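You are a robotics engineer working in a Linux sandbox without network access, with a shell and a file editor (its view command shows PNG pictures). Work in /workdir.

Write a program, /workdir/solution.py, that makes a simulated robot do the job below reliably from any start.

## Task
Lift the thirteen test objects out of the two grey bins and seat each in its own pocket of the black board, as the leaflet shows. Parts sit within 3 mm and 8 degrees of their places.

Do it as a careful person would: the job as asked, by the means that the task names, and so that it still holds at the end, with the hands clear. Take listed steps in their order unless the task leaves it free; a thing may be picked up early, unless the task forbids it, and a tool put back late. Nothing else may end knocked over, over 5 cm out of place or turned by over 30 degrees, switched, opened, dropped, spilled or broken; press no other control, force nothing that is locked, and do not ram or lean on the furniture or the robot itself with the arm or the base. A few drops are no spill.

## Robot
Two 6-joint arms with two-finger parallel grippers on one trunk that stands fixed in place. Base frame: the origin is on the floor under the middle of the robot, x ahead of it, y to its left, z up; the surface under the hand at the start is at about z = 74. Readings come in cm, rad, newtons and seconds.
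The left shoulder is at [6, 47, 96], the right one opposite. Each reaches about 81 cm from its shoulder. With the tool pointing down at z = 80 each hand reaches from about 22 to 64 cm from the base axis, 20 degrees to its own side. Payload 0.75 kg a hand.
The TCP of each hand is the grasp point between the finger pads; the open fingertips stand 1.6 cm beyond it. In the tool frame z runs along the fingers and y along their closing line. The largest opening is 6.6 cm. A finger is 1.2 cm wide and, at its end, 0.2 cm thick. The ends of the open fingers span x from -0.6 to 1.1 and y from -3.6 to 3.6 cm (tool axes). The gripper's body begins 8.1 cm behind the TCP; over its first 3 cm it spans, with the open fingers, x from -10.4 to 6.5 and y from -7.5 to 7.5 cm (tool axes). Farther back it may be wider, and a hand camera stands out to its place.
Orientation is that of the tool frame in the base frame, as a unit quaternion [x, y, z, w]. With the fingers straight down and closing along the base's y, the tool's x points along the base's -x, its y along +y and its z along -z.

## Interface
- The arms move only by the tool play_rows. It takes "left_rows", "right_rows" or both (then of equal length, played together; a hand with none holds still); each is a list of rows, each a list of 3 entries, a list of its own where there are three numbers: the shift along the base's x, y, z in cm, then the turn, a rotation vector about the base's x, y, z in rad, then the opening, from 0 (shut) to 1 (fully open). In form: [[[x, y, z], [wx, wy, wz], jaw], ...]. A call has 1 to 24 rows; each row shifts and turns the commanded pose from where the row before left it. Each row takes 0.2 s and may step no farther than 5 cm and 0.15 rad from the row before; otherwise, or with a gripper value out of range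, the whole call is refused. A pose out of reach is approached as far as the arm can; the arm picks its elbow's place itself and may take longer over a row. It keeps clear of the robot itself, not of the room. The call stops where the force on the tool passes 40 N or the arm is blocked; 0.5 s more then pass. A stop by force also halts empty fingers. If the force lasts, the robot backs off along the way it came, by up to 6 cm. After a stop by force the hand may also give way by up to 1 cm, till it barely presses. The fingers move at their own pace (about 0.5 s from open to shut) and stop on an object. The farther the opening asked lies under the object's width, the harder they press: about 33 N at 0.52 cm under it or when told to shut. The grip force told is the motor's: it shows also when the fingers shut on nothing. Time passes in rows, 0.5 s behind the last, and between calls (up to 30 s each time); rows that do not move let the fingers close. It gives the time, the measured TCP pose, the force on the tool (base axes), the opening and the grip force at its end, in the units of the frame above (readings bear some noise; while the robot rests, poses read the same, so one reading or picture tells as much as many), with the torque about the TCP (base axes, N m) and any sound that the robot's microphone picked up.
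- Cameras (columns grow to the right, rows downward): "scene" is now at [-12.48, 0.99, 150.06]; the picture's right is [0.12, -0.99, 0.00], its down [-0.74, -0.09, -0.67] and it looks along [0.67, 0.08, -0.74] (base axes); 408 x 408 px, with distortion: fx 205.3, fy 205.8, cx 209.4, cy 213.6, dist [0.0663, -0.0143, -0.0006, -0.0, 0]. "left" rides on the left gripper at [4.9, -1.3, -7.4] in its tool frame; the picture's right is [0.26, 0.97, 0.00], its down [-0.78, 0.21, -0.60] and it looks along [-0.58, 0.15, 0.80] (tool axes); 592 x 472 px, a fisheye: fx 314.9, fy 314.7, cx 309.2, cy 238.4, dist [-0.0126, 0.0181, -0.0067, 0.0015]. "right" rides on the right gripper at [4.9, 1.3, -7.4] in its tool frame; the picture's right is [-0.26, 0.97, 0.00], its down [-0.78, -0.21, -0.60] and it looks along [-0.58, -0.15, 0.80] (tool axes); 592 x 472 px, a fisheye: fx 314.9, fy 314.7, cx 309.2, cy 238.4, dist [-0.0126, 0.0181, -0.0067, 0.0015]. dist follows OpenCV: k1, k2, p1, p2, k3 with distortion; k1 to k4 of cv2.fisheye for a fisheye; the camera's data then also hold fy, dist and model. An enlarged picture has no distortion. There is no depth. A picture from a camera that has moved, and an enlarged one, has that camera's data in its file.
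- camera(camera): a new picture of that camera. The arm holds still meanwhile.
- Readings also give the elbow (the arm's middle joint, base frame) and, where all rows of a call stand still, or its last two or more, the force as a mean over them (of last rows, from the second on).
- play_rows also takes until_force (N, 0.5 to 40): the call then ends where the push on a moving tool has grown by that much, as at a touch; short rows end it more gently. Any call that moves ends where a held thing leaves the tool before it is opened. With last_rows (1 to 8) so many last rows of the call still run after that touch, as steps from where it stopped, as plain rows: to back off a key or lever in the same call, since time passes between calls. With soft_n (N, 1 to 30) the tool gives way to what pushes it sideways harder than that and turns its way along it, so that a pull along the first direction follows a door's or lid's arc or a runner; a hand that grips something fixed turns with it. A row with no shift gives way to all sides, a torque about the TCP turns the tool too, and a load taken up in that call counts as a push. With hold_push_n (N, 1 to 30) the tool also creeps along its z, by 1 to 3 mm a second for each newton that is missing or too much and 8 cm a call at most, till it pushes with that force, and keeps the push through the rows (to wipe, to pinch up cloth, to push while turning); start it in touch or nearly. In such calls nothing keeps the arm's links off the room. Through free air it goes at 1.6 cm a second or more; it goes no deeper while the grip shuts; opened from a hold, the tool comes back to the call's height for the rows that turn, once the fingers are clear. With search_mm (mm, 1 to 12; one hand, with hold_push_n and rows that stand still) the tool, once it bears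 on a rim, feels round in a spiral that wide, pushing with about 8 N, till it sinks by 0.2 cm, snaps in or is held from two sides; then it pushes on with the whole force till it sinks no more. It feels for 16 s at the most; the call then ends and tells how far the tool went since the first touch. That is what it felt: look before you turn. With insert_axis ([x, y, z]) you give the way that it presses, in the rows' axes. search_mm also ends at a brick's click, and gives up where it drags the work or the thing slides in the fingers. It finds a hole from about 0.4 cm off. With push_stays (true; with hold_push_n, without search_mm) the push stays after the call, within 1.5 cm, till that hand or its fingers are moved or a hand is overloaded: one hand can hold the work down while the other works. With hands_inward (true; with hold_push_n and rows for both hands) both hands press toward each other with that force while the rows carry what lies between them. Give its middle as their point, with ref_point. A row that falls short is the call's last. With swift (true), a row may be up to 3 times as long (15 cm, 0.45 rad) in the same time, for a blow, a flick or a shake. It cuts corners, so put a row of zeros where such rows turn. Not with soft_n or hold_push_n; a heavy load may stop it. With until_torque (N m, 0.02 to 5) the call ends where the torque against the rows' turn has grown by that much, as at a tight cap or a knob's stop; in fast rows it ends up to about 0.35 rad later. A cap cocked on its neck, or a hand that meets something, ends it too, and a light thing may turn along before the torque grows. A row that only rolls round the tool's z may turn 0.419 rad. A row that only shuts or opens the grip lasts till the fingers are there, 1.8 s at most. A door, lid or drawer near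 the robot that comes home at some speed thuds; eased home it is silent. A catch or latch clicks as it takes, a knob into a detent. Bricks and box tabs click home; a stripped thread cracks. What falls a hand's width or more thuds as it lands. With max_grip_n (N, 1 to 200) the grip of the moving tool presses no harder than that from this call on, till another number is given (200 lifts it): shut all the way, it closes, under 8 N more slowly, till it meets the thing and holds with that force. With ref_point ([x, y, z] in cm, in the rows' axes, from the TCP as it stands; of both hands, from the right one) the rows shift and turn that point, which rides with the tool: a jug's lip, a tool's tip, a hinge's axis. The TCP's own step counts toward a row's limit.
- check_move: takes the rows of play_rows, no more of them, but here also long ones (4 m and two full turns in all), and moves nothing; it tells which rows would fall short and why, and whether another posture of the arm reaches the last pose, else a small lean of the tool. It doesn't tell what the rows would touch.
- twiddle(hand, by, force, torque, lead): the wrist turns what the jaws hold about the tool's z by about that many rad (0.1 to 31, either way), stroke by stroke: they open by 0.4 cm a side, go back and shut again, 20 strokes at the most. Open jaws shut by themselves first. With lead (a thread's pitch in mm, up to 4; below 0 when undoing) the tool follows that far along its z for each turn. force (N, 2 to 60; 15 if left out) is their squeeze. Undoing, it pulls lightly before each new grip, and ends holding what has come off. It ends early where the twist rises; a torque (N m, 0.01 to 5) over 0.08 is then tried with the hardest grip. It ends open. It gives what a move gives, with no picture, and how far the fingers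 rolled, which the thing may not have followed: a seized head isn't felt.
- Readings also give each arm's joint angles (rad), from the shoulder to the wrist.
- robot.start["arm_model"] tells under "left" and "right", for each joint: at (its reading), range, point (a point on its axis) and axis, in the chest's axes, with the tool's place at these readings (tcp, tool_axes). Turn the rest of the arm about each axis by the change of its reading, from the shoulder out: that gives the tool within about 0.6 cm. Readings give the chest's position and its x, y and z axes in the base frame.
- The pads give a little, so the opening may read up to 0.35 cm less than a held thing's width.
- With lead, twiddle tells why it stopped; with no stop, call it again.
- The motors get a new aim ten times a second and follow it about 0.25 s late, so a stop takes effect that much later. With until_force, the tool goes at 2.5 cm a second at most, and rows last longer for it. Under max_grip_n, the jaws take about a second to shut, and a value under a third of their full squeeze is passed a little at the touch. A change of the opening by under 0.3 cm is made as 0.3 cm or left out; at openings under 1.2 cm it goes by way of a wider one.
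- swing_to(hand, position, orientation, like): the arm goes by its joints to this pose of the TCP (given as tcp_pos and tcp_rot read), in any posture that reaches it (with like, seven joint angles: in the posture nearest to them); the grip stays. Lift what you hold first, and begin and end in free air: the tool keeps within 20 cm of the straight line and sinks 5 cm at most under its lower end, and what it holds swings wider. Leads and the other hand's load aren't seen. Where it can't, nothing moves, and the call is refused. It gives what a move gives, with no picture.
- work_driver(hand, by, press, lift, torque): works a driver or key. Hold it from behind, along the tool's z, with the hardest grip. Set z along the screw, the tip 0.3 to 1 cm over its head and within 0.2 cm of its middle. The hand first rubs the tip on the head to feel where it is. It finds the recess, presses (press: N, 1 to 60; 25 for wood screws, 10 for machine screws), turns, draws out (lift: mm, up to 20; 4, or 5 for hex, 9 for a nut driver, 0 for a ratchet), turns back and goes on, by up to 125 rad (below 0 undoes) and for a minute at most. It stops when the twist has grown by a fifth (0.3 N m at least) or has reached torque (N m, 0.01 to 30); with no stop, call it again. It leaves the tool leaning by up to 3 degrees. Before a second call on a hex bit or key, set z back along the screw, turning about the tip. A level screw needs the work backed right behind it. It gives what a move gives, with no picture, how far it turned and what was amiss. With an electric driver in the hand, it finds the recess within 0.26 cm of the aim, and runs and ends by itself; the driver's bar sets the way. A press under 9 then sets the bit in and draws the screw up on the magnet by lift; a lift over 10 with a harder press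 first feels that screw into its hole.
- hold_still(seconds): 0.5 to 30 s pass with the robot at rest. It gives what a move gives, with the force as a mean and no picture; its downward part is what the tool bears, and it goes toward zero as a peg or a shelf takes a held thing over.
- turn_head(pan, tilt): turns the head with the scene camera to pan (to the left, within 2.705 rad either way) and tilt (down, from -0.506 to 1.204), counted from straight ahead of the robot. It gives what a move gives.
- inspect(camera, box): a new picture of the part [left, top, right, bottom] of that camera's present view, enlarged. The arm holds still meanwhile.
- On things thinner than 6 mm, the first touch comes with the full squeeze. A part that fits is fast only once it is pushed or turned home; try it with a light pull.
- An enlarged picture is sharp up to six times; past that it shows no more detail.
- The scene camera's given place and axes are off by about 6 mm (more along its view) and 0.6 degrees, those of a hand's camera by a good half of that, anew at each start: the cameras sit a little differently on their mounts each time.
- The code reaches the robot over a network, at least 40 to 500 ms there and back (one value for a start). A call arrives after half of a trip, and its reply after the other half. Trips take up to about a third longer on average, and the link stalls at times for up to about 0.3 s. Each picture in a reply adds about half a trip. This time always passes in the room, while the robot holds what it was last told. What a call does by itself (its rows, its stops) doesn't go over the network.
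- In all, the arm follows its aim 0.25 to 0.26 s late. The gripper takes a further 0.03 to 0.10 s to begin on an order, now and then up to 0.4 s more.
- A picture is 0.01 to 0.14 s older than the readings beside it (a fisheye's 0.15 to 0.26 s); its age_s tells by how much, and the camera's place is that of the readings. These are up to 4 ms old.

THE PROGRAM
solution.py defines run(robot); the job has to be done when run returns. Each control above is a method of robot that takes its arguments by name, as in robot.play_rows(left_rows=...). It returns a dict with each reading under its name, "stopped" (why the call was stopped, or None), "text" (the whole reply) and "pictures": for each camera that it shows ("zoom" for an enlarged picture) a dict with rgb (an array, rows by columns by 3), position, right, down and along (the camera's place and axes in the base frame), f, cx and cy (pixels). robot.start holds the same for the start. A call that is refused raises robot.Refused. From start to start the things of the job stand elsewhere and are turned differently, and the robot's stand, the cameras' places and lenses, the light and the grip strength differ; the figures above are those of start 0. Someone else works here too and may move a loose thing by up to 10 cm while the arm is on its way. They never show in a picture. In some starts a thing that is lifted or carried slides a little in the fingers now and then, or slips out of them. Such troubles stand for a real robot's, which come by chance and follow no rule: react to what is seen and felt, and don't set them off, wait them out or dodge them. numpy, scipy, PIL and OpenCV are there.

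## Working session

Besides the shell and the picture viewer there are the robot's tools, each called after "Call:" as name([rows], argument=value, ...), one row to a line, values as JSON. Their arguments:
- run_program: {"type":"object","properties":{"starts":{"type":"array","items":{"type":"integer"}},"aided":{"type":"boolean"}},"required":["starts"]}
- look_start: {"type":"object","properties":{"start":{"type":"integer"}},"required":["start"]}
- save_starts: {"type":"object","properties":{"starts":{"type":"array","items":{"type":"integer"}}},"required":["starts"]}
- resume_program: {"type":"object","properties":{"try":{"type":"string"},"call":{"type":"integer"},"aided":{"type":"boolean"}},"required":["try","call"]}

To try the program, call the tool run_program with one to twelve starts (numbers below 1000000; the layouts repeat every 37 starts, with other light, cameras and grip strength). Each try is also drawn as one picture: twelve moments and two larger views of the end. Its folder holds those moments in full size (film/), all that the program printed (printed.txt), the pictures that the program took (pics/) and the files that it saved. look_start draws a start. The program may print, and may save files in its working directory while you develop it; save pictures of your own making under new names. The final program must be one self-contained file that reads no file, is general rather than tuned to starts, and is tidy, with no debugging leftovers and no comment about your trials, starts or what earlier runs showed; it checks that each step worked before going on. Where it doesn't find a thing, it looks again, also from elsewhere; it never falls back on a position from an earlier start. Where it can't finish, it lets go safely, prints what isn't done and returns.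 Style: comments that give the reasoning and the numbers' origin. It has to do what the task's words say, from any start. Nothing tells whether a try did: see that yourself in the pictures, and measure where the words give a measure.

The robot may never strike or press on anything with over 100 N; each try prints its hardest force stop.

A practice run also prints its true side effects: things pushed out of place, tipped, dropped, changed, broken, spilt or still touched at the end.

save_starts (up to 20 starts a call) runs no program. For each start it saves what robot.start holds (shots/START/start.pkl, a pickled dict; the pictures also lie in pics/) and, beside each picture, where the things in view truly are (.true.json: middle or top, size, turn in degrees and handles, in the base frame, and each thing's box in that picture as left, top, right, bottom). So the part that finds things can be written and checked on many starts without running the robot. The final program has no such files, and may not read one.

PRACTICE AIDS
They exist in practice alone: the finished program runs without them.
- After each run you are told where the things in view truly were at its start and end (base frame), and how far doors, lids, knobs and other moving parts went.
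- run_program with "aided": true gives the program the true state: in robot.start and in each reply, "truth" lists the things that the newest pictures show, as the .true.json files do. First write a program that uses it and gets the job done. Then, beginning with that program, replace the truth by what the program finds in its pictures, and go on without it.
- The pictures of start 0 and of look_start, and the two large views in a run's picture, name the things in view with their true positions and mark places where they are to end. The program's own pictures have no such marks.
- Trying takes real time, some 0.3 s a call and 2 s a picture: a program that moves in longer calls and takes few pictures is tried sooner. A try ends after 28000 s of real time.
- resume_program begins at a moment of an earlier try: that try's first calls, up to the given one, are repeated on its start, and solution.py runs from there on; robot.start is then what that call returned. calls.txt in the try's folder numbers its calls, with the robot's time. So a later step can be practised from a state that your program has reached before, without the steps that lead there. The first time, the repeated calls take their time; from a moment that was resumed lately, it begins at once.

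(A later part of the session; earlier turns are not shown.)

Call:
run_program(starts=[27,28,29,30,31,32,33,34,35,36])

```text
start 27: the program ran to its end; ended at 947 s after 483 calls; force stops 0; side effects: none; picture: runs/036_start27/film.png
truly, at the start (base frame, cm): cross block middle [45.0, -19.0, 76.0], turned 89.0 degrees; small skittle middle [56.5, 48.0, 77.6], turned -180.0 degrees; triangle block middle [47.9, -28.9, 76.0], turned 121.0 degrees; oval block middle [47.1, 38.7, 75.9], turned -33.0 degrees; test cube middle [55.0, -21.0, 76.0], turned -133.0 degrees; wooden spool middle [53.6, -37.7, 76.6], turned -96.0 degrees; t-shaped block middle [56.2, 28.7, 76.0], turned 44.0 degrees; wooden ball middle [46.1, 31.6, 76.5], turned 79.0 degrees; test bar middle [63.5, -28.6, 75.9], turned -35.0 degrees; steel cylinder middle [65.9, 29.4, 76.8], turned 31.0 degrees; half-round block middle [61.5, 42.7, 76.0], turned -76.0 degrees; hexagon block middle [54.4, 40.9, 76.1], turned -59.0 degrees; rubber slab middle [56.5, -30.0, 75.8], turned -31.0 degrees
truly, at the end (base frame, cm): cross block middle [62.1, 15.5, 76.2], turned 90.0 degrees; small skittle middle [62.0, 8.5, 77.8], turned 50.0 degrees; triangle block middle [61.6, 0.9, 76.2], turned 150.0 degrees; oval block middle [62.0, -5.4, 76.1], turned -89.0 degrees; test cube middle [55.1, 19.1, 76.2], turned 0.0 degrees; wooden spool middle [54.9, 12.1, 76.8], turned -88.0 degrees; t-shaped block middle [54.2, 5.1, 76.2], turned -89.0 degrees; wooden ball middle [55.0, -1.9, 76.7], turned 67.0 degrees; test bar middle [55.1, -9.0, 76.1], turned 90.0 degrees; steel cylinder middle [47.9, 15.5, 77.0], turned 31.0 degrees; half-round block middle [48.1, 8.6, 76.2], turned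 -91.0 degrees; hexagon block middle [47.9, 1.5, 76.3], turned -30.0 degrees; rubber slab middle [47.9, -5.5, 76.0], turned 90.0 degrees
All thirteen parts are seated.

start 28: the program ran to its end; ended at 1117 s after 456 calls; force stops 0; side effects: none; picture: runs/036_start28/film.png
truly, at the start (base frame, cm): cross block middle [58.5, -31.2, 76.0], turned 51.0 degrees; small skittle middle [65.0, 47.3, 77.6], turned -85.0 degrees; triangle block middle [69.7, -28.4, 76.0], turned 92.0 degrees; oval block middle [49.8, 42.8, 75.9], turned -109.0 degrees; test cube middle [66.7, -22.4, 76.0], turned -62.0 degrees; wooden spool middle [50.9, -32.8, 76.6], turned -152.0 degrees; t-shaped block middle [70.4, 46.3, 76.0], turned -84.0 degrees; wooden ball middle [66.5, 38.2, 76.5], turned -162.0 degrees; test bar middle [53.8, -23.0, 75.9], turned -5.0 degrees; steel cylinder middle [61.6, 32.3, 76.8], turned -120.0 degrees; half-round block middle [54.4, 34.9, 76.0], turned -94.0 degrees; hexagon block middle [55.5, 45.2, 76.1], turned -80.0 degrees; rubber slab middle [59.8, -38.3, 75.8], turned 8.0 degrees
truly, at the end (base frame, cm): cross block middle [67.1, 15.4, 76.2], turned 180.0 degrees; small skittle middle [67.1, 8.5, 77.8], turned -165.0 degrees; triangle block middle [66.6, 1.0, 76.2], turned 150.0 degrees; oval block middle [67.0, -5.5, 76.1], turned -93.0 degrees; test cube middle [60.0, 19.1, 76.2], turned 90.0 degrees; wooden spool middle [60.0, 12.0, 76.8], turned -163.0 degrees; t-shaped block middle [59.2, 5.0, 76.2], turned -90.0 degrees; wooden ball middle [60.0, -1.9, 76.7], turned -149.0 degrees; test bar middle [60.0, -9.1, 76.1], turned -90.0 degrees; steel cylinder middle [53.0, 15.5, 77.0], turned -140.0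 degrees; half-round block middle [53.1, 8.5, 76.2], turned -90.0 degrees; hexagon block middle [53.0, 1.6, 76.3], turned -150.0 degrees; rubber slab middle [53.0, -5.5, 76.0], turned 90.0 degrees
All thirteen parts are seated.

start 29: the program ran to its end; ended at 1035 s after 474 calls; force stops 0; side effects: none; picture: runs/036_start29/film.png
truly, at the start (base frame, cm): cross block middle [53.4, -29.6, 76.0], turned -130.0 degrees; small skittle middle [63.8, 32.8, 77.6], turned -110.0 degrees; triangle block middle [46.4, -30.5, 76.0], turned -100.0 degrees; oval block middle [54.1, 42.6, 75.9], turned 58.0 degrees; test cube middle [60.4, -27.4, 76.0], turned -15.0 degrees; wooden spool middle [44.3, -19.2, 76.6], turned -29.0 degrees; t-shaped block middle [55.5, 35.9, 76.0], turned -168.0 degrees; wooden ball middle [44.4, 31.1, 76.5], turned -105.0 degrees; test bar middle [52.9, -21.4, 75.9], turned -47.0 degrees; steel cylinder middle [49.9, 34.6, 76.8], turned 149.0 degrees; half-round block middle [45.6, 46.8, 76.0], turned -104.0 degrees; hexagon block middle [45.2, 40.1, 76.1], turned -169.0 degrees; rubber slab middle [61.2, -33.7, 75.8], turned -90.0 degrees; leaflet middle [81.0, 10.7, 87.3], turned -92.0 degrees
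truly, at the end (base frame, cm): cross block middle [62.0, 15.6, 76.2], turned 90.0 degrees; small skittle middle [62.0, 8.5, 77.8], turned -170.0 degrees; triangle block middle [62.7, 1.5, 76.2], turned -89.0 degrees; oval block middle [62.0, -5.4, 76.1], turned -91.0 degrees; test cube middle [55.0, 19.0, 76.2], turned 2.0 degrees; wooden spool middle [55.1, 11.9, 76.8], turned 20.0 degrees; t-shaped block middle [54.3, 5.1, 76.2], turned -90.0 degrees; wooden ball middle [55.0, -1.9, 76.7], turned -153.0 degrees; test bar middle [55.0, -9.1, 76.1], turned 90.0 degrees; steel cylinder middle [48.0, 15.5, 77.0], turned 179.0 degrees; half-round block middle [48.1, 8.5, 76.2], turned -90.0 degrees; hexagon block middle [48.0, 1.5, 76.3], turned 150.0 degrees; rubber slab middle [48.0, -5.5, 76.0], turned -89.0 degrees
All thirteen parts are seated.

start 30: the program ran to its end; ended at 1053 s after 460 calls; force stops 0; side effects: none; picture: runs/036_start30/film.png
truly, at the start (base frame, cm): cross block middle [59.0, -31.1, 76.0], turned -79.0 degrees; small skittle middle [52.8, 40.4, 77.6], turned -121.0 degrees; triangle block middle [50.6, -28.2, 76.0], turned 125.0 degrees; oval block middle [49.5, 33.3, 75.9], turned 89.0 degrees; test cube middle [61.7, -24.5, 76.0], turned -86.0 degrees; wooden spool middle [44.4, -36.3, 76.6], turned 85.0 degrees; t-shaped block middle [56.9, 27.6, 76.0], turned -160.0 degrees; wooden ball middle [60.6, 42.1, 76.5], turned 39.0 degrees; test bar middle [52.3, -37.6, 75.9], turned -35.0 degrees; steel cylinder middle [51.3, 24.1, 76.8], turned -46.0 degrees; half-round block middle [63.9, 28.8, 76.0], turned -43.0 degrees; hexagon block middle [55.5, 34.2, 76.1], turned 23.0 degrees; rubber slab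 middle [59.5, -40.7, 75.8], turned -155.0 degrees
truly, at the end (base frame, cm): cross block middle [62.0, 10.5, 76.2], turned -89.0 degrees; small skittle middle [62.0, 3.6, 77.8], turned -71.0 degrees; triangle block middle [61.6, -3.1, 76.2], turned 30.0 degrees; oval block middle [62.0, -10.6, 76.1], turned -89.0 degrees; test cube middle [55.1, 14.1, 76.2], turned 0.0 degrees; wooden spool middle [54.9, 7.0, 76.8], turned 176.0 degrees; t-shaped block middle [54.2, 0.1, 76.2], turned -91.0 degrees; wooden ball middle [55.0, -7.0, 76.7], turned 44.0 degrees; test bar middle [55.0, -14.0, 76.1], turned 91.0 degrees; steel cylinder middle [48.0, 10.5, 77.0], turned -66.0 degrees; half-round block middle [48.2, 3.6, 76.2], turned -90.0 degrees; hexagon block middle [47.9, -3.5, 76.3], turned -30.0 degrees; rubber slab middle [48.0, -10.5, 76.0], turned -90.0 degrees
All thirteen parts are seated.

start 31: the program ran to its end; ended at 1161 s after 509 calls; force stops 0; side effects: none; picture: runs/036_start31/film.png
truly, at the start (base frame, cm): cross block middle [63.2, -38.5, 76.0], turned -65.0 degrees; small skittle middle [58.9, 25.2, 77.6], turned -82.0 degrees; triangle block middle [53.9, -37.4, 76.0], turned -144.0 degrees; oval block middle [53.7, 29.4, 75.9], turned 92.0 degrees; test cube middle [65.3, -32.0, 76.0], turned -178.0 degrees; wooden spool middle [50.2, -29.3, 76.6], turned 131.0 degrees; t-shaped block middle [46.4, 31.4, 76.0], turned 79.0 degrees; wooden ball middle [55.1, 18.6, 76.5], turned -25.0 degrees; test bar middle [47.4, -39.0, 75.9], turned -103.0 degrees; steel cylinder middle [57.4, 35.6, 76.8], turned 139.0 degrees; half-round block middle [64.5, 25.6, 76.0], turned 90.0 degrees; hexagon block middle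 [64.2, 34.6, 76.1], turned 158.0 degrees; rubber slab middle [54.9, -45.9, 75.8], turned -76.0 degrees
truly, at the end (base frame, cm): cross block middle [61.9, 5.5, 76.2], turned 0.0 degrees; small skittle middle [62.0, -1.5, 77.8], turned -40.0 degrees; triangle block middle [62.6, -8.5, 76.2], turned -90.0 degrees; oval block middle [61.9, -15.5, 76.1], turned 91.0 degrees; test cube middle [54.9, 9.0, 76.2], turned -1.0 degrees; wooden spool middle [55.0, 1.9, 76.8], turned 91.0 degrees; t-shaped block middle [54.2, -5.1, 76.2], turned -90.0 degrees; wooden ball middle [54.9, -12.1, 76.7], turned -79.0 degrees; test bar middle [55.0, -19.0, 76.1], turned -90.0 degrees; steel cylinder middle [48.0, 5.6, 77.0], turned 109.0 degrees; half-round block middle [48.1, -1.5, 76.2], turned -89.0 degrees; hexagon block middle [48.0, -8.5, 76.3], turned -150.0 degrees; rubber slab middle [48.0, -15.5, 76.0], turned 89.0 degrees
All thirteen parts are seated.

start 32: the program ran to its end; ended at 1053 s after 494 calls; force stops 0; side effects: none; picture: runs/036_start32/film.png
truly, at the start (base frame, cm): cross block middle [60.7, -40.5, 76.0], turned 33.0 degrees; small skittle middle [54.7, 36.3, 77.6], turned -166.0 degrees; triangle block middle [50.7, -32.3, 76.0], turned 142.0 degrees; oval block middle [45.6, 21.0, 75.9], turned -115.0 degrees; test cube middle [47.2, -39.9, 76.0], turned 45.0 degrees; wooden spool middle [56.3, -48.4, 76.6], turned -134.0 degrees; t-shaped block middle [62.5, 26.0, 76.0], turned -178.0 degrees; wooden ball middle [54.4, 27.9, 76.5], turned -173.0 degrees; test bar middle [52.2, -41.0, 75.9], turned 88.0 degrees; steel cylinder middle [51.1, 21.2, 76.8], turned 105.0 degrees; half-round block middle [61.2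, 35.4, 76.0], turned -173.0 degrees; hexagon block middle [45.9, 36.7, 76.1], turned -156.0 degrees; rubber slab middle [63.4, -48.0, 75.8], turned -15.0 degrees
truly, at the end (base frame, cm): cross block middle [62.0, 5.5, 76.2], turned -180.0 degrees; small skittle middle [62.1, -1.5, 77.8], turned -145.0 degrees; triangle block middle [62.6, -8.6, 76.2], turned -90.0 degrees; oval block middle [62.0, -15.5, 76.1], turned 91.0 degrees; test cube middle [55.0, 9.0, 76.2], turned 180.0 degrees; wooden spool middle [55.1, 2.0, 76.8], turned -4.0 degrees; t-shaped block middle [54.2, -5.0, 76.2], turned -90.0 degrees; wooden ball middle [54.9, -12.1, 76.7], turned -173.0 degrees; test bar middle [55.0, -19.0, 76.1], turned 90.0 degrees; steel cylinder middle [47.9, 5.6, 77.0], turned 86.0 degrees; half-round block middle [48.1, -1.6, 76.2], turned -90.0 degrees; hexagon block middle [47.9, -8.4, 76.3], turned -89.0 degrees; rubber slab middle [48.0, -15.4, 76.0], turned 91.0 degrees
All thirteen parts are seated.

start 33: the program ran to its end; ended at 1084 s after 467 calls; force stops 0; side effects: none; picture: runs/036_start33/film.png
truly, at the start (base frame, cm): cross block middle [52.9, -26.8, 76.0], turned -105.0 degrees; small skittle middle [56.9, 42.7, 77.6], turned -53.0 degrees; triangle block middle [53.4, -19.3, 76.0], turned -65.0 degrees; oval block middle [65.2, 30.7, 75.9], turned -144.0 degrees; test cube middle [61.3, -28.1, 76.0], turned -79.0 degrees; wooden spool middle [45.8, -29.7, 76.6], turned -80.0 degrees; t-shaped block middle [56.8, 31.5, 76.0], turned -164.0 degrees; wooden ball middle [49.6, 35.2, 76.5], turned 101.0 degrees; test bar middle [46.0, -19.5, 75.9], turned 82.0 degrees; steel cylinder middle [45.4,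 43.9, 76.8], turned -81.0 degrees; half-round block middle [62.9, 39.7, 76.0], turned -60.0 degrees; hexagon block middle [51.0, 43.8, 76.1], turned -98.0 degrees; rubber slab middle [61.5, -35.8, 75.8], turned -154.0 degrees
truly, at the end (base frame, cm): cross block middle [61.9, 15.6, 76.2], turned -180.0 degrees; small skittle middle [61.9, 8.6, 77.8], turned -43.0 degrees; triangle block middle [61.7, 2.2, 76.2], turned 30.0 degrees; oval block middle [61.9, -5.4, 76.1], turned 90.0 degrees; test cube middle [55.0, 19.0, 76.2], turned 90.0 degrees; wooden spool middle [55.0, 12.1, 76.8], turned -6.0 degrees; t-shaped block middle [54.2, 5.1, 76.2], turned -91.0 degrees; wooden ball middle [54.9, -1.9, 76.7], turned 129.0 degrees; test bar middle [55.0, -9.0, 76.1], turned 90.0 degrees; steel cylinder middle [48.0, 15.6, 77.0], turned 179.0 degrees; half-round block middle [48.1, 8.5, 76.2], turned -90.0 degrees; hexagon block middle [48.0, 1.6, 76.3], turned -150.0 degrees; rubber slab middle [47.9, -5.5, 76.0], turned -90.0 degrees
All thirteen parts are seated.

start 34: the program ran to its end; ended at 1101 s after 499 calls; force stops 0; side effects: none; picture: runs/036_start34/film.png
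truly, at the start (base frame, cm): cross block middle [59.3, -19.0, 76.0], turned 121.0 degrees; small skittle middle [53.1, 38.1, 77.6], turned -107.0 degrees; triangle block middle [47.6, -30.1, 76.0], turned -133.0 degrees; oval block middle [45.4, 29.0, 75.9], turned 166.0 degrees; test cube middle [48.8, -21.7, 76.0], turned -29.0 degrees; wooden spool middle [63.7, -27.4, 76.6], turned 171.0 degrees; t-shaped block middle [61.4, 30.6, 76.0], turned -108.0 degrees; wooden ball middle [64.7, 38.8, 76.5], turned -115.0 degrees; test bar middle [55.0, -27.7, 75.9], turned -84.0 degrees; steel cylinder middle [51.2, 30.1, 76.8], turned 65.0 degrees; half-round block middle [56.4, 48.2, 76.0], turned 76.0 degrees; hexagon block middle [46.6, 39.5, 76.1], turned 122.0 degrees; rubber slab middle [63.1, -36.9, 75.8], turned -27.0 degrees
truly, at the end (base frame, cm): cross block middle [62.0, 15.6, 76.2], turned -179.0 degrees; small skittle middle [62.0, 8.5, 77.8], turned 142.0 degrees; triangle block middle [62.6, 1.6, 76.2], turned -90.0 degrees; oval block middle [62.0, -5.5, 76.1], turned 89.0 degrees; test cube middle [55.0, 18.9, 76.2], turned 90.0 degrees; wooden spool middle [55.0, 12.1, 76.8], turned -109.0 degrees; t-shaped block middle [54.2, 5.1, 76.2], turned -90.0 degrees; wooden ball middle [54.9, -2.0, 76.7], turned -164.0 degrees; test bar middle [55.0, -8.9, 76.1], turned -90.0 degrees; steel cylinder middle [47.9, 15.6, 77.0], turned 65.0 degrees; half-round block middle [48.1, 8.6, 76.2], turned -90.0 degrees; hexagon block middle [48.0, 1.6, 76.3], turned 90.0 degrees; rubber slab middle [48.0, -5.5, 76.0], turned 90.0 degrees
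All thirteen parts are seated.

start 35: the program ran to its end; ended at 959 s after 476 calls; force stops 0; side effects: none; picture: runs/036_start35/film.png
truly, at the start (base frame, cm): cross block middle [60.5, -27.3, 76.0], turned 106.0 degrees; small skittle middle [47.4, 45.2, 77.6], turned -83.0 degrees; triangle block middle [48.2, -34.5, 76.0], turned 29.0 degrees; oval block middle [46.8, 36.9, 75.9], turned -39.0 degrees; test cube middle [53.3, -23.5, 76.0], turned 87.0 degrees; wooden spool middle [57.2, -35.7, 76.6], turned -35.0 degrees; t-shaped block middle [59.5, 30.7, 76.0], turned -175.0 degrees; wooden ball middle [53.5, 36.9, 76.5], turned -93.0 degrees; test bar middle [46.0, -21.1, 75.9], turned 11.0 degrees; steel cylinder middle [48.9, 29.9, 76.8], turned -36.0 degrees; half-round block middle [59.7, 40.8, 76.0], turned -173.0 degrees; hexagon block middle [53.8, 43.2, 76.1], turned -86.0 degrees; rubber slab middle [62.6, -20.5, 75.8], turned 155.0 degrees
truly, at the end (base frame, cm): cross block middle [61.9, 15.5, 76.2], turned -90.0 degrees; small skittle middle [62.0, 8.5, 77.8], turned -63.0 degrees; triangle block middle [61.7, 2.1, 76.2], turned 29.0 degrees; oval block middle [62.0, -5.6, 76.1], turned -90.0 degrees; test cube middle [55.0, 19.0, 76.2], turned -90.0 degrees; wooden spool middle [55.0, 12.1, 76.8], turned 36.0 degrees; t-shaped block middle [54.2, 4.9, 76.2], turned -90.0 degrees; wooden ball middle [55.0, -1.9, 76.7], turned 173.0 degrees; test bar middle [55.0, -9.0, 76.1], turned 91.0 degrees; steel cylinder middle [48.0, 15.5, 77.0], turned -55.0 degrees; half-round block middle [48.2, 8.5, 76.2], turned -90.0 degrees; hexagon block middle [48.1, 1.4, 76.3], turned -90.0 degrees; rubber slab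 middle [48.0, -5.6, 76.0], turned -91.0 degrees
All thirteen parts are seated.

start 36: the program ran to its end; ended at 1288 s after 501 calls; force stops 0; side effects: none; picture: runs/036_start36/film.png
truly, at the start (base frame, cm): cross block middle [64.7, -41.0, 76.0], turned 49.0 degrees; small skittle middle [55.4, 40.7, 77.6], turned 21.0 degrees; triangle block middle [47.6, -28.3, 76.0], turned -66.0 degrees; oval block middle [62.4, 36.5, 75.9], turned 34.0 degrees; test cube middle [46.7, -39.1, 76.0], turned -55.0 degrees; wooden spool middle [56.5, -42.1, 76.6], turned -101.0 degrees; t-shaped block middle [62.7, 28.6, 76.0], turned -16.0 degrees; wooden ball middle [50.0, 33.7, 76.5], turned 99.0 degrees; test bar middle [63.1, -33.2, 75.9], turned -89.0 degrees; steel cylinder middle [52.6, 25.8, 76.8], turned -82.0 degrees; half-round block middle [47.8, 26.7, 76.0], turned 98.0 degrees; hexagon block middle [46.2, 40.8, 76.1], turned -54.0 degrees; rubber slab middle [56.9, -28.4, 75.8], turned -136.0 degrees
truly, at the end (base frame, cm): cross block middle [62.1, 10.6, 76.2], turned -180.0 degrees; small skittle middle [62.0, 3.6, 77.8], turned -90.0 degrees; triangle block middle [61.7, -4.1, 76.2], turned 150.0 degrees; oval block middle [61.9, -10.4, 76.1], turned -90.0 degrees; test cube middle [54.9, 14.0, 76.2], turned 90.0 degrees; wooden spool middle [55.0, 7.1, 76.8], turned -132.0 degrees; t-shaped block middle [54.1, 0.0, 76.2], turned -90.0 degrees; wooden ball middle [54.9, -6.9, 76.7], turned 33.0 degrees; test bar middle [55.0, -14.1, 76.1], turned -90.0 degrees; steel cylinder middle [48.0, 10.6, 77.0], turned -71.0 degrees; half-round block middle [48.2, 3.5, 76.2], turned -88.0 degrees; hexagon block middle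 [48.0, -3.4, 76.3], turned 30.0 degrees; rubber slab middle [47.9, -10.5, 76.0], turned -90.0 degrees
All thirteen parts are seated.
```

View /workdir/runs/036_start28/film.png

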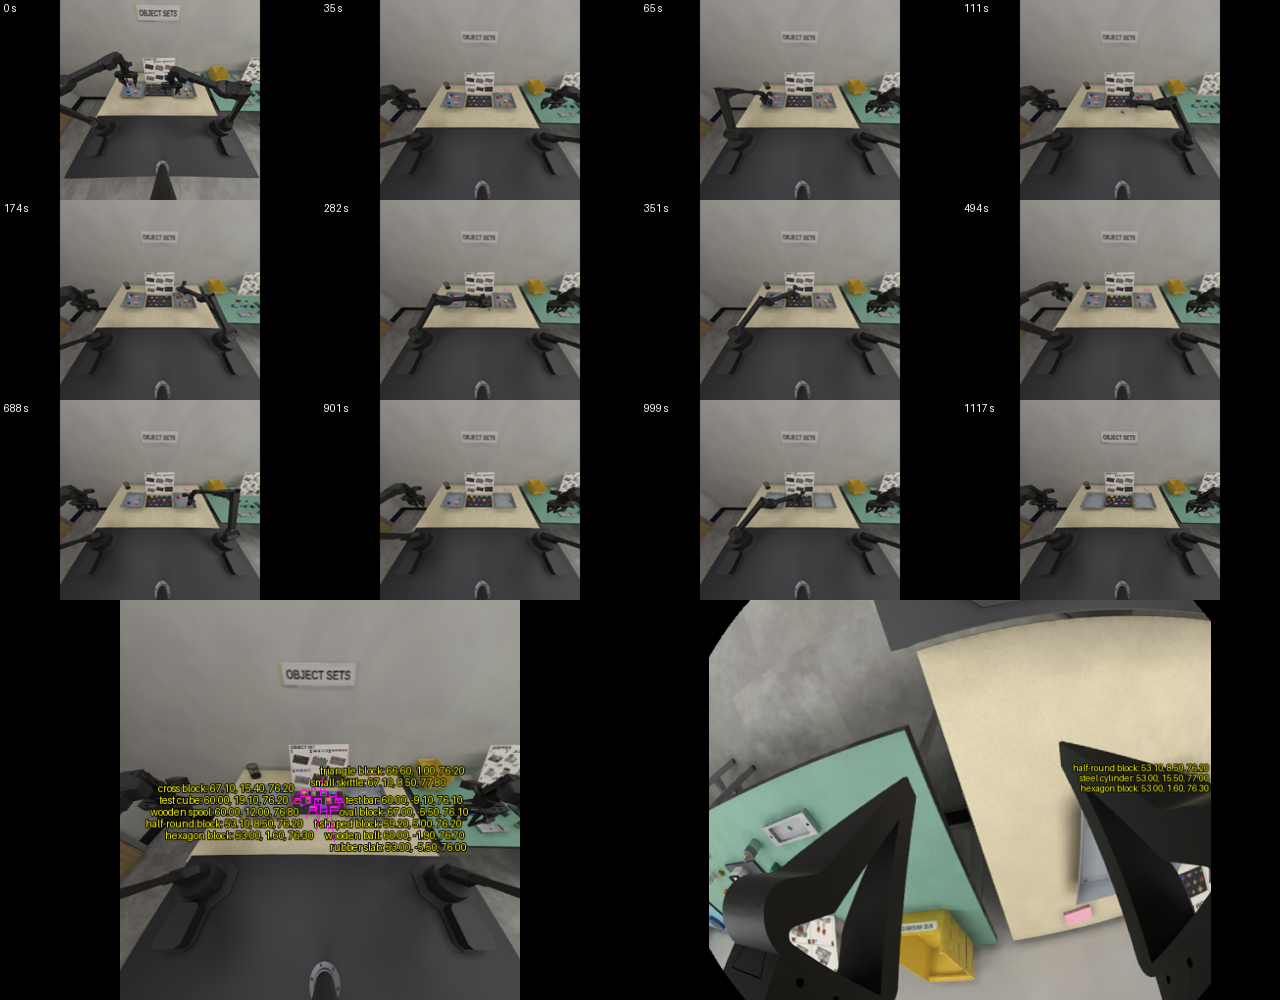

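```bash
cd /workdir; ls runs/036_start28 runs/036_start28/film | head -40; head -12 runs/036_start28/calls.txt | cut -c1-220; for d in runs/035_* runs/036_*; do echo $d $(awk '{for(i=1;i<=NF;i++) if($i ~ /^(hold_still|swing_to|inspect|turn_head)/){print $i; break}}' $d/calls.txt | sed 's/[^a-z_].*//' | sort | uniq -c | tr '\n' ' '); done; md5sum solution.py dev/final_035.py
```

```text
runs/036_start28:
calls.txt
film
film.png
pics
printed.txt
solution.py

runs/036_start28/film:
00_0s.png
01_35s.png
02_65s.png
03_111s.png
04_174s.png
05_282s.png
06_351s.png
07_494s.png
08_688s.png
09_901s.png
10_999s.png
11_1117s.png
1 2.1 s swing_to
2 4.7 s swing_to
3 6.1 s turn_head
4 6.4 s camera
5 6.9 s inspect
6 9.3 s inspect
7 9.8 s inspect
8 10.3 s inspect
9 14.4 s camera
10 20.3 s play_rows
11 22.3 s play_rows
12 22.7 s camera
runs/035_start1048 5 inspect 2 swing_to 1 turn_head
runs/036_start27 5 inspect 2 swing_to 1 turn_head
runs/036_start28 5 inspect 2 swing_to 1 turn_head
runs/036_start29 5 inspect 2 swing_to 1 turn_head
runs/036_start30 5 inspect 2 swing_to 1 turn_head
runs/036_start31 5 inspect 2 swing_to 1 turn_head
runs/036_start32 5 inspect 2 swing_to 1 turn_head
runs/036_start33 5 inspect 2 swing_to 1 turn_head
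runs/036_start34 5 inspect 2 swing_to 1 turn_head
runs/036_start35 5 inspect 2 swing_to 1 turn_head
runs/036_start36 17 inspect 2 swing_to 1 turn_head
e7e4524e39013a4b1741a8743abbbccc  solution.py
e7e4524e39013a4b1741a8743abbbccc  dev/final_035.py
```

```bash
cd /workdir && grep -n inspect runs/036_start36/calls.txt | cut -d: -f2 | tr '\n' ';'; echo; ls runs/036_start36/pics | grep -v json | wc -l; ls runs/036_start36/pics | grep -v json | grep -i -E "zoom|scene" | tr '\n' ' '; echo; python - <<'PY'
import glob,cv2,numpy as np
ims=[]
for s in range(27,37):
    fs=sorted(f for f in glob.glob(f'runs/036_start{s}/pics/*') if 'zoom' in f and not f.endswith('json'))
    im=cv2.imread(fs[-1]); h=im.shape[0]
    im=cv2.resize(im[int(h*.2):int(h*.75)],None,fx=1.15,fy=1.15)
    cv2.putText(im,f'{s} {fs[-1].split("/")[-1]}',(4,16),0,.5,(0,0,255),1); ims.append(im)
ims+= [0*ims[0]]*2
cv2.imwrite('dev/end036.png',np.vstack([np.hstack(ims[i:i+3]) for i in range(0,12,3)]))
PY
```

```text
5 6.2 s inspect;6 8.4 s inspect;7 8.6 s inspect;8 8.9 s inspect;351 966.9 s inspect;352 967.8 s inspect;353 969.1 s inspect;354 970.1 s inspect;355 972.0 s inspect;356 973.1 s inspect;357 974.6 s inspect;358 975.5 s inspect;359 977.3 s inspect;360 979.0 s inspect;361 979.9 s inspect;463 1196.5 s inspect;495 1269.9 s inspect;
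199
000_scene.png 005_scene.png 006_zoom.png 007_zoom.png 008_zoom.png 009_zoom.png 399_zoom.png 400_zoom.png 401_zoom.png 402_zoom.png 403_zoom.png 404_zoom.png 406_zoom.png 407_zoom.png 408_zoom.png 409_zoom.png 410_zoom.png 515_zoom.png 549_zoom.png 
```

View /workdir/dev/end036.png

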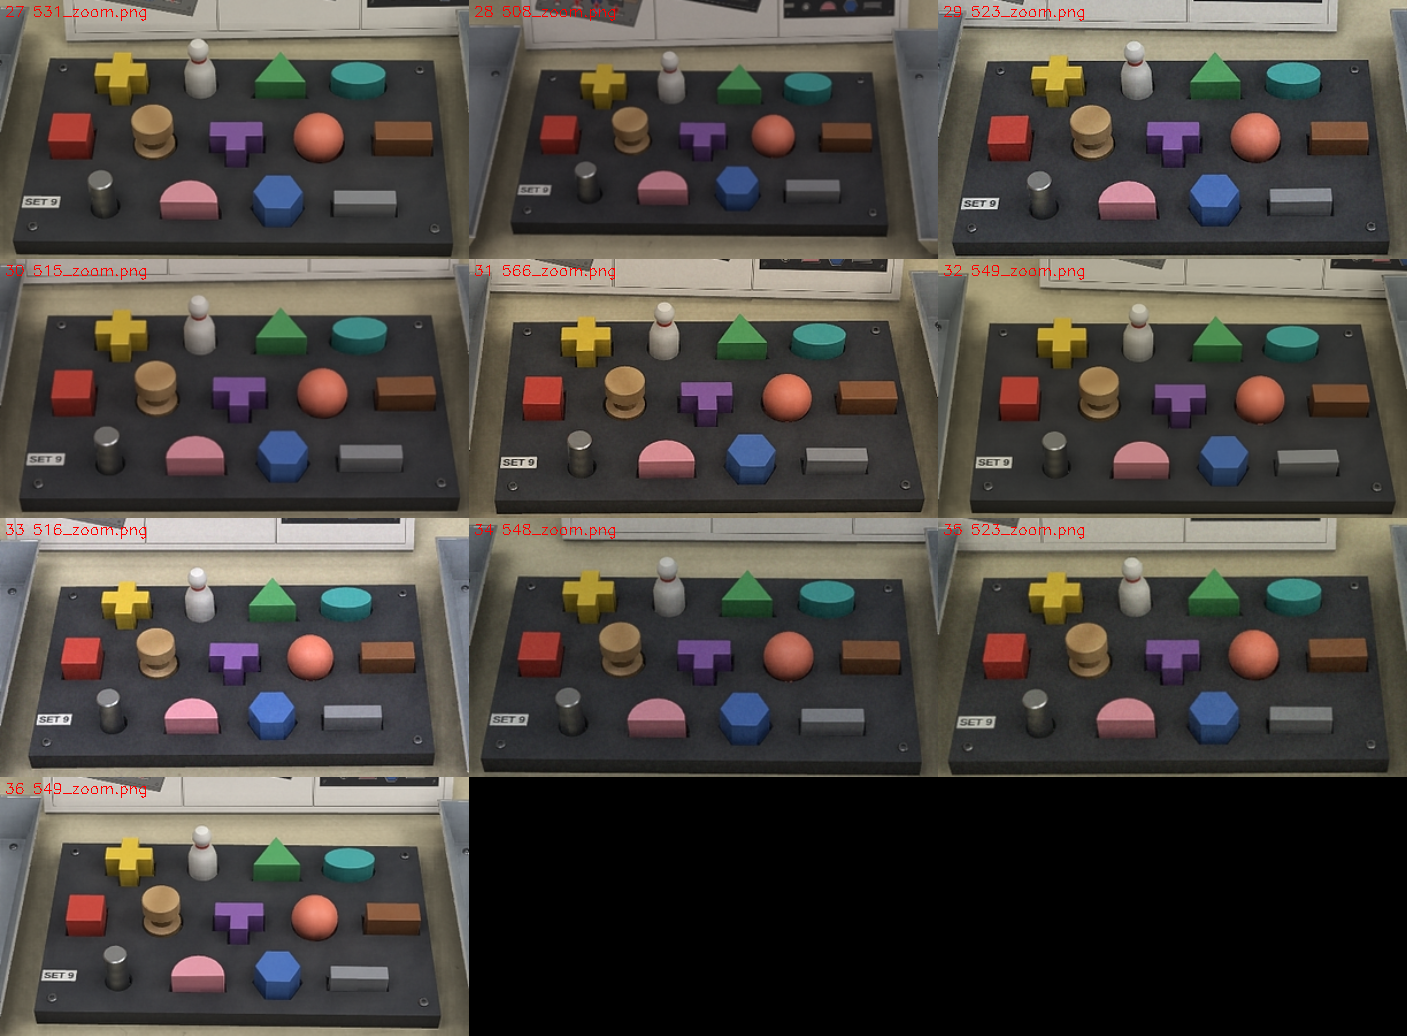

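```bash
cd /workdir && sed -n '322,372p' runs/036_start36/calls.txt | awk '{printf "%s %s %s; ",$1,$2,$4}'; echo; ls runs/036_start36/pics | grep -v json | awk -F_ '$1>=370 && $1<=425' | tr '\n' ' '; python - <<'PY'
import glob,cv2,numpy as np
fs=sorted(f for f in glob.glob('runs/036_start36/pics/*') if not f.endswith('json') and 372<=int(f.split('/')[-1][:3])<=420)
ims=[]
for f in fs:
    im=cv2.imread(f); im=cv2.resize(im,(296,236) if im.shape[0]!=im.shape[1] else (236,236))
    im=cv2.copyMakeBorder(im,0,0,0,296-im.shape[1],0)
    cv2.putText(im,f.split('/')[-1],(4,16),0,.5,(0,0,255),1); ims.append(im)
while len(ims)%5: ims.append(0*ims[0])
cv2.imwrite('dev/s36.png',np.vstack([np.hstack(ims[i:i+5]) for i in range(0,len(ims),5)]))
PY
```

```text
322 801.1 play_rows; 323 801.3 camera; 324 803.5 play_rows; 325 803.7 camera; 326 805.9 play_rows; 327 806.1 camera; 328 809.1 play_rows; 329 809.3 camera; 330 811.3 play_rows; 331 811.5 camera; 332 815.2 play_rows; 333 815.4 camera; 334 816.8 play_rows; 335 820.1 play_rows; 336 820.4 camera; 337 846.0 play_rows; 338 846.2 camera; 339 856.4 play_rows; 340 856.6 camera; 341 870.0 play_rows; 342 870.2 camera; 343 889.5 play_rows; 344 889.6 camera; 345 923.9 play_rows; 346 924.0 camera; 347 933.8 play_rows; 348 934.0 camera; 349 965.0 play_rows; 350 966.7 play_rows; 351 966.9 inspect; 352 967.8 inspect; 353 969.1 inspect; 354 970.1 inspect; 355 972.0 inspect; 356 973.1 inspect; 357 974.6 inspect; 358 975.5 inspect; 359 977.3 inspect; 360 979.0 inspect; 361 979.9 inspect; 362 987.3 play_rows; 363 989.6 play_rows; 364 989.8 camera; 365 1003.0 play_rows; 366 1003.2 camera; 367 1006.0 play_rows; 368 1006.2 camera; 369 1009.0 play_rows; 370 1010.7 play_rows; 371 1011.8 play_rows; 372 1014.7 play_rows; 
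371_left.png 373_left.png 375_left.png 377_left.png 379_left.png 382_left.png 385_left.png 387_left.png 389_left.png 391_left.png 394_left.png 396_left.png 399_zoom.png 400_zoom.png 401_zoom.png 402_zoom.png 403_zoom.png 404_zoom.png 406_zoom.png 407_zoom.png 408_zoom.png 409_zoom.png 410_zoom.png 413_right.png 415_right.png 417_right.png 422_right.png 424_right.png 
```

View /workdir/dev/s36.png

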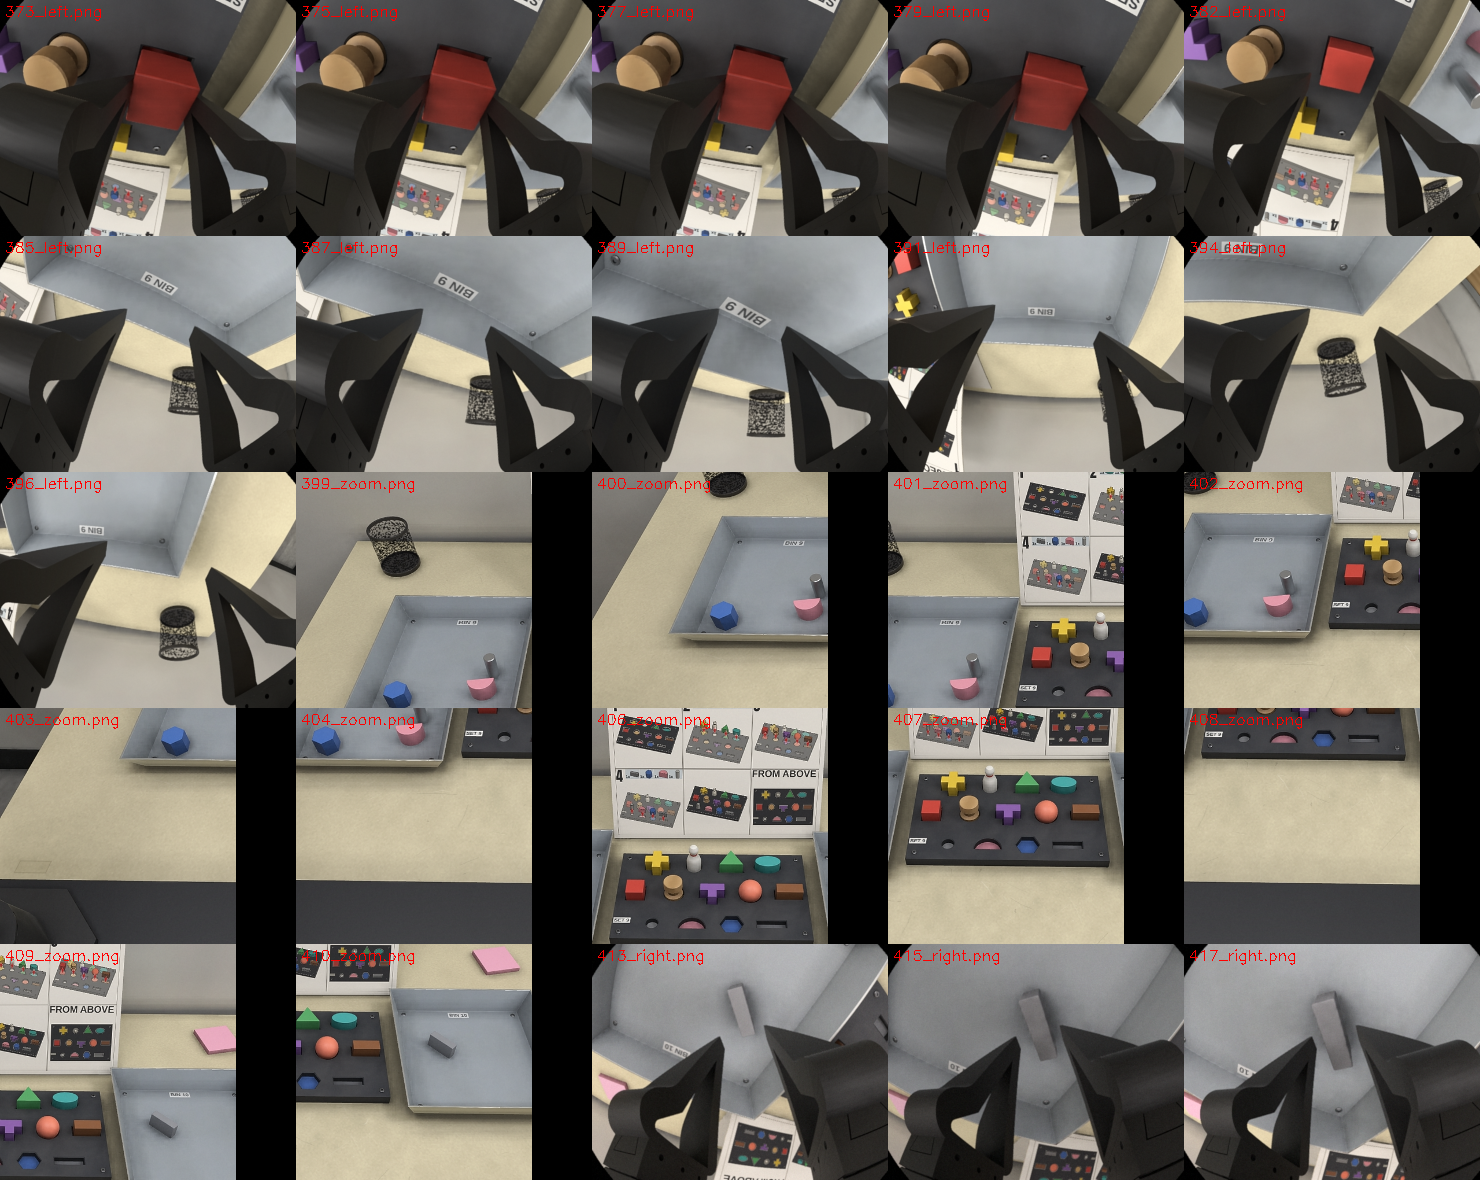

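```bash
cd /workdir && cat runs/036_start36/pics/008_zoom.json | head -c 600; echo; cat dev/vl.py; sed -n '440,501p' runs/036_start36/calls.txt | awk '{printf "%s %s %s; ",$1,$2,$4}'; python - <<'PY'
import glob,cv2,numpy as np
fs=sorted(f for f in glob.glob('runs/036_start36/pics/*') if not f.endswith('json') and 497<=int(f.split('/')[-1][:3])<=560)
ims=[]
for f in fs:
    im=cv2.imread(f); im=cv2.resize(im,(296,236) if im.shape[0]!=im.shape[1] else (236,236))
    im=cv2.copyMakeBorder(im,0,0,0,296-im.shape[1],0)
    cv2.putText(im,f.split('/')[-1],(4,16),0,.5,(0,0,255),1); ims.append(im)
while len(ims)%5: ims.append(0*ims[0])
cv2.imwrite('dev/s36.png',np.vstack([np.hstack(ims[i:i+5]) for i in range(0,len(ims),5)]))
PY
```

```text
{"position": [-12.49, 0.01, 149.96], "right": [0.0016, -1.0, 0.0], "down": [-0.7503, -0.0012, -0.6611], "along": [0.6611, 0.0011, -0.7503], "f": 947.0, "cx": 515.1, "cy": 219.5, "age_s": 0.054}
import pickle,time,sys
from sol import *
np.set_printoptions(linewidth=200,suppress=True,precision=3)
def load(run): return pickle.load(open(f'/workdir/runs/{run}/log.pkl','rb'))
def vw(r): return View(list(r['pictures'].values())[0])
def overlay(view,cam,bodies,blockers=(),scale=2,gamma=0.7,spacing=4):
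    im=cv2.resize((255*(view.rgb/255.)**gamma).astype(np.uint8),None,fx=scale,fy=scale,interpolation=cv2.INTER_CUBIC)
    m=Marks(view,cam,bodies,[l.at(cam) for l in blockers],spacing)
    if len(m.uv)<3: return im
    noise=np.hypot(0.4,0.02*m.gain); off,st=m.seek(4*noise); good=(st>0)&(np.abs(off)<2*noise)
    for (u,v),g in zip((m.uv+0.5)*scale,good):
        u,v=int(u),int(v); im[max(v-1,0):v+1,max(u-1,0):u+1]=(0,255,0) if g else (255,0,0)
    return im
def save(name,ims,cols):
    h=max(i.shape[0] for i in ims); w=max(i.shape[1] for i in ims)
    ims=[np.pad(i,((0,h-i.shape[0]),(0,w-i.shape[1]),(0,0))) for i in ims]
    while len(ims)%cols: ims.append(np.zeros_like(ims[0]))
    cv2.imwrite('/workdir/dev/'+name,np.vstack([np.hstack(ims[i:i+cols]) for i in range(0,len(ims),cols)])[:,:,::-1])
BY={s.name:s for s in SOLIDS}
def truth_pose(t):
    s=BY[t['name']]; T=flat_pose(*t['centre'],t['yaw']*DEG); c=(s.outline.max(0)+s.outline.min(0))/2
    return T@pose(t=(-c[0],-c[1],0))
440 1153.1 play_rows; 441 1153.3 camera; 442 1156.2 play_rows; 443 1156.4 camera; 444 1159.2 play_rows; 445 1160.3 play_rows; 446 1163.2 play_rows; 447 1163.4 camera; 448 1169.2 play_rows; 449 1169.4 camera; 450 1171.7 play_rows; 451 1171.9 camera; 452 1174.5 play_rows; 453 1174.7 camera; 454 1177.7 play_rows; 455 1177.9 camera; 456 1181.5 play_rows; 457 1181.7 camera; 458 1183.7 play_rows; 459 1187.0 play_rows; 460 1187.2 camera; 461 1193.2 play_rows; 462 1196.2 play_rows; 463 1196.5 inspect; 464 1202.8 play_rows; 465 1205.3 play_rows; 466 1205.5 camera; 467 1206.0 camera; 468 1211.6 play_rows; 469 1211.8 camera; 470 1215.1 play_rows; 471 1215.3 camera; 472 1219.9 play_rows; 473 1220.1 camera; 474 1223.3 play_rows; 475 1223.5 camera; 476 1226.7 play_rows; 477 1226.9 camera; 478 1237.7 play_rows;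 479 1238.9 play_rows; 480 1242.2 play_rows; 481 1242.3 camera; 482 1247.0 play_rows; 483 1247.2 camera; 484 1249.7 play_rows; 485 1249.9 camera; 486 1252.5 play_rows; 487 1252.7 camera; 488 1255.5 play_rows; 489 1255.7 camera; 490 1257.0 play_rows; 491 1260.6 play_rows; 492 1260.7 camera; 493 1266.6 play_rows; 494 1269.7 play_rows; 495 1269.9 inspect; 496 1276.3 play_rows; 497 1278.8 play_rows; 498 1279.0 camera; 499 1279.4 camera; 500 1285.2 play_rows; 501 1287.9 play_rows; 
```

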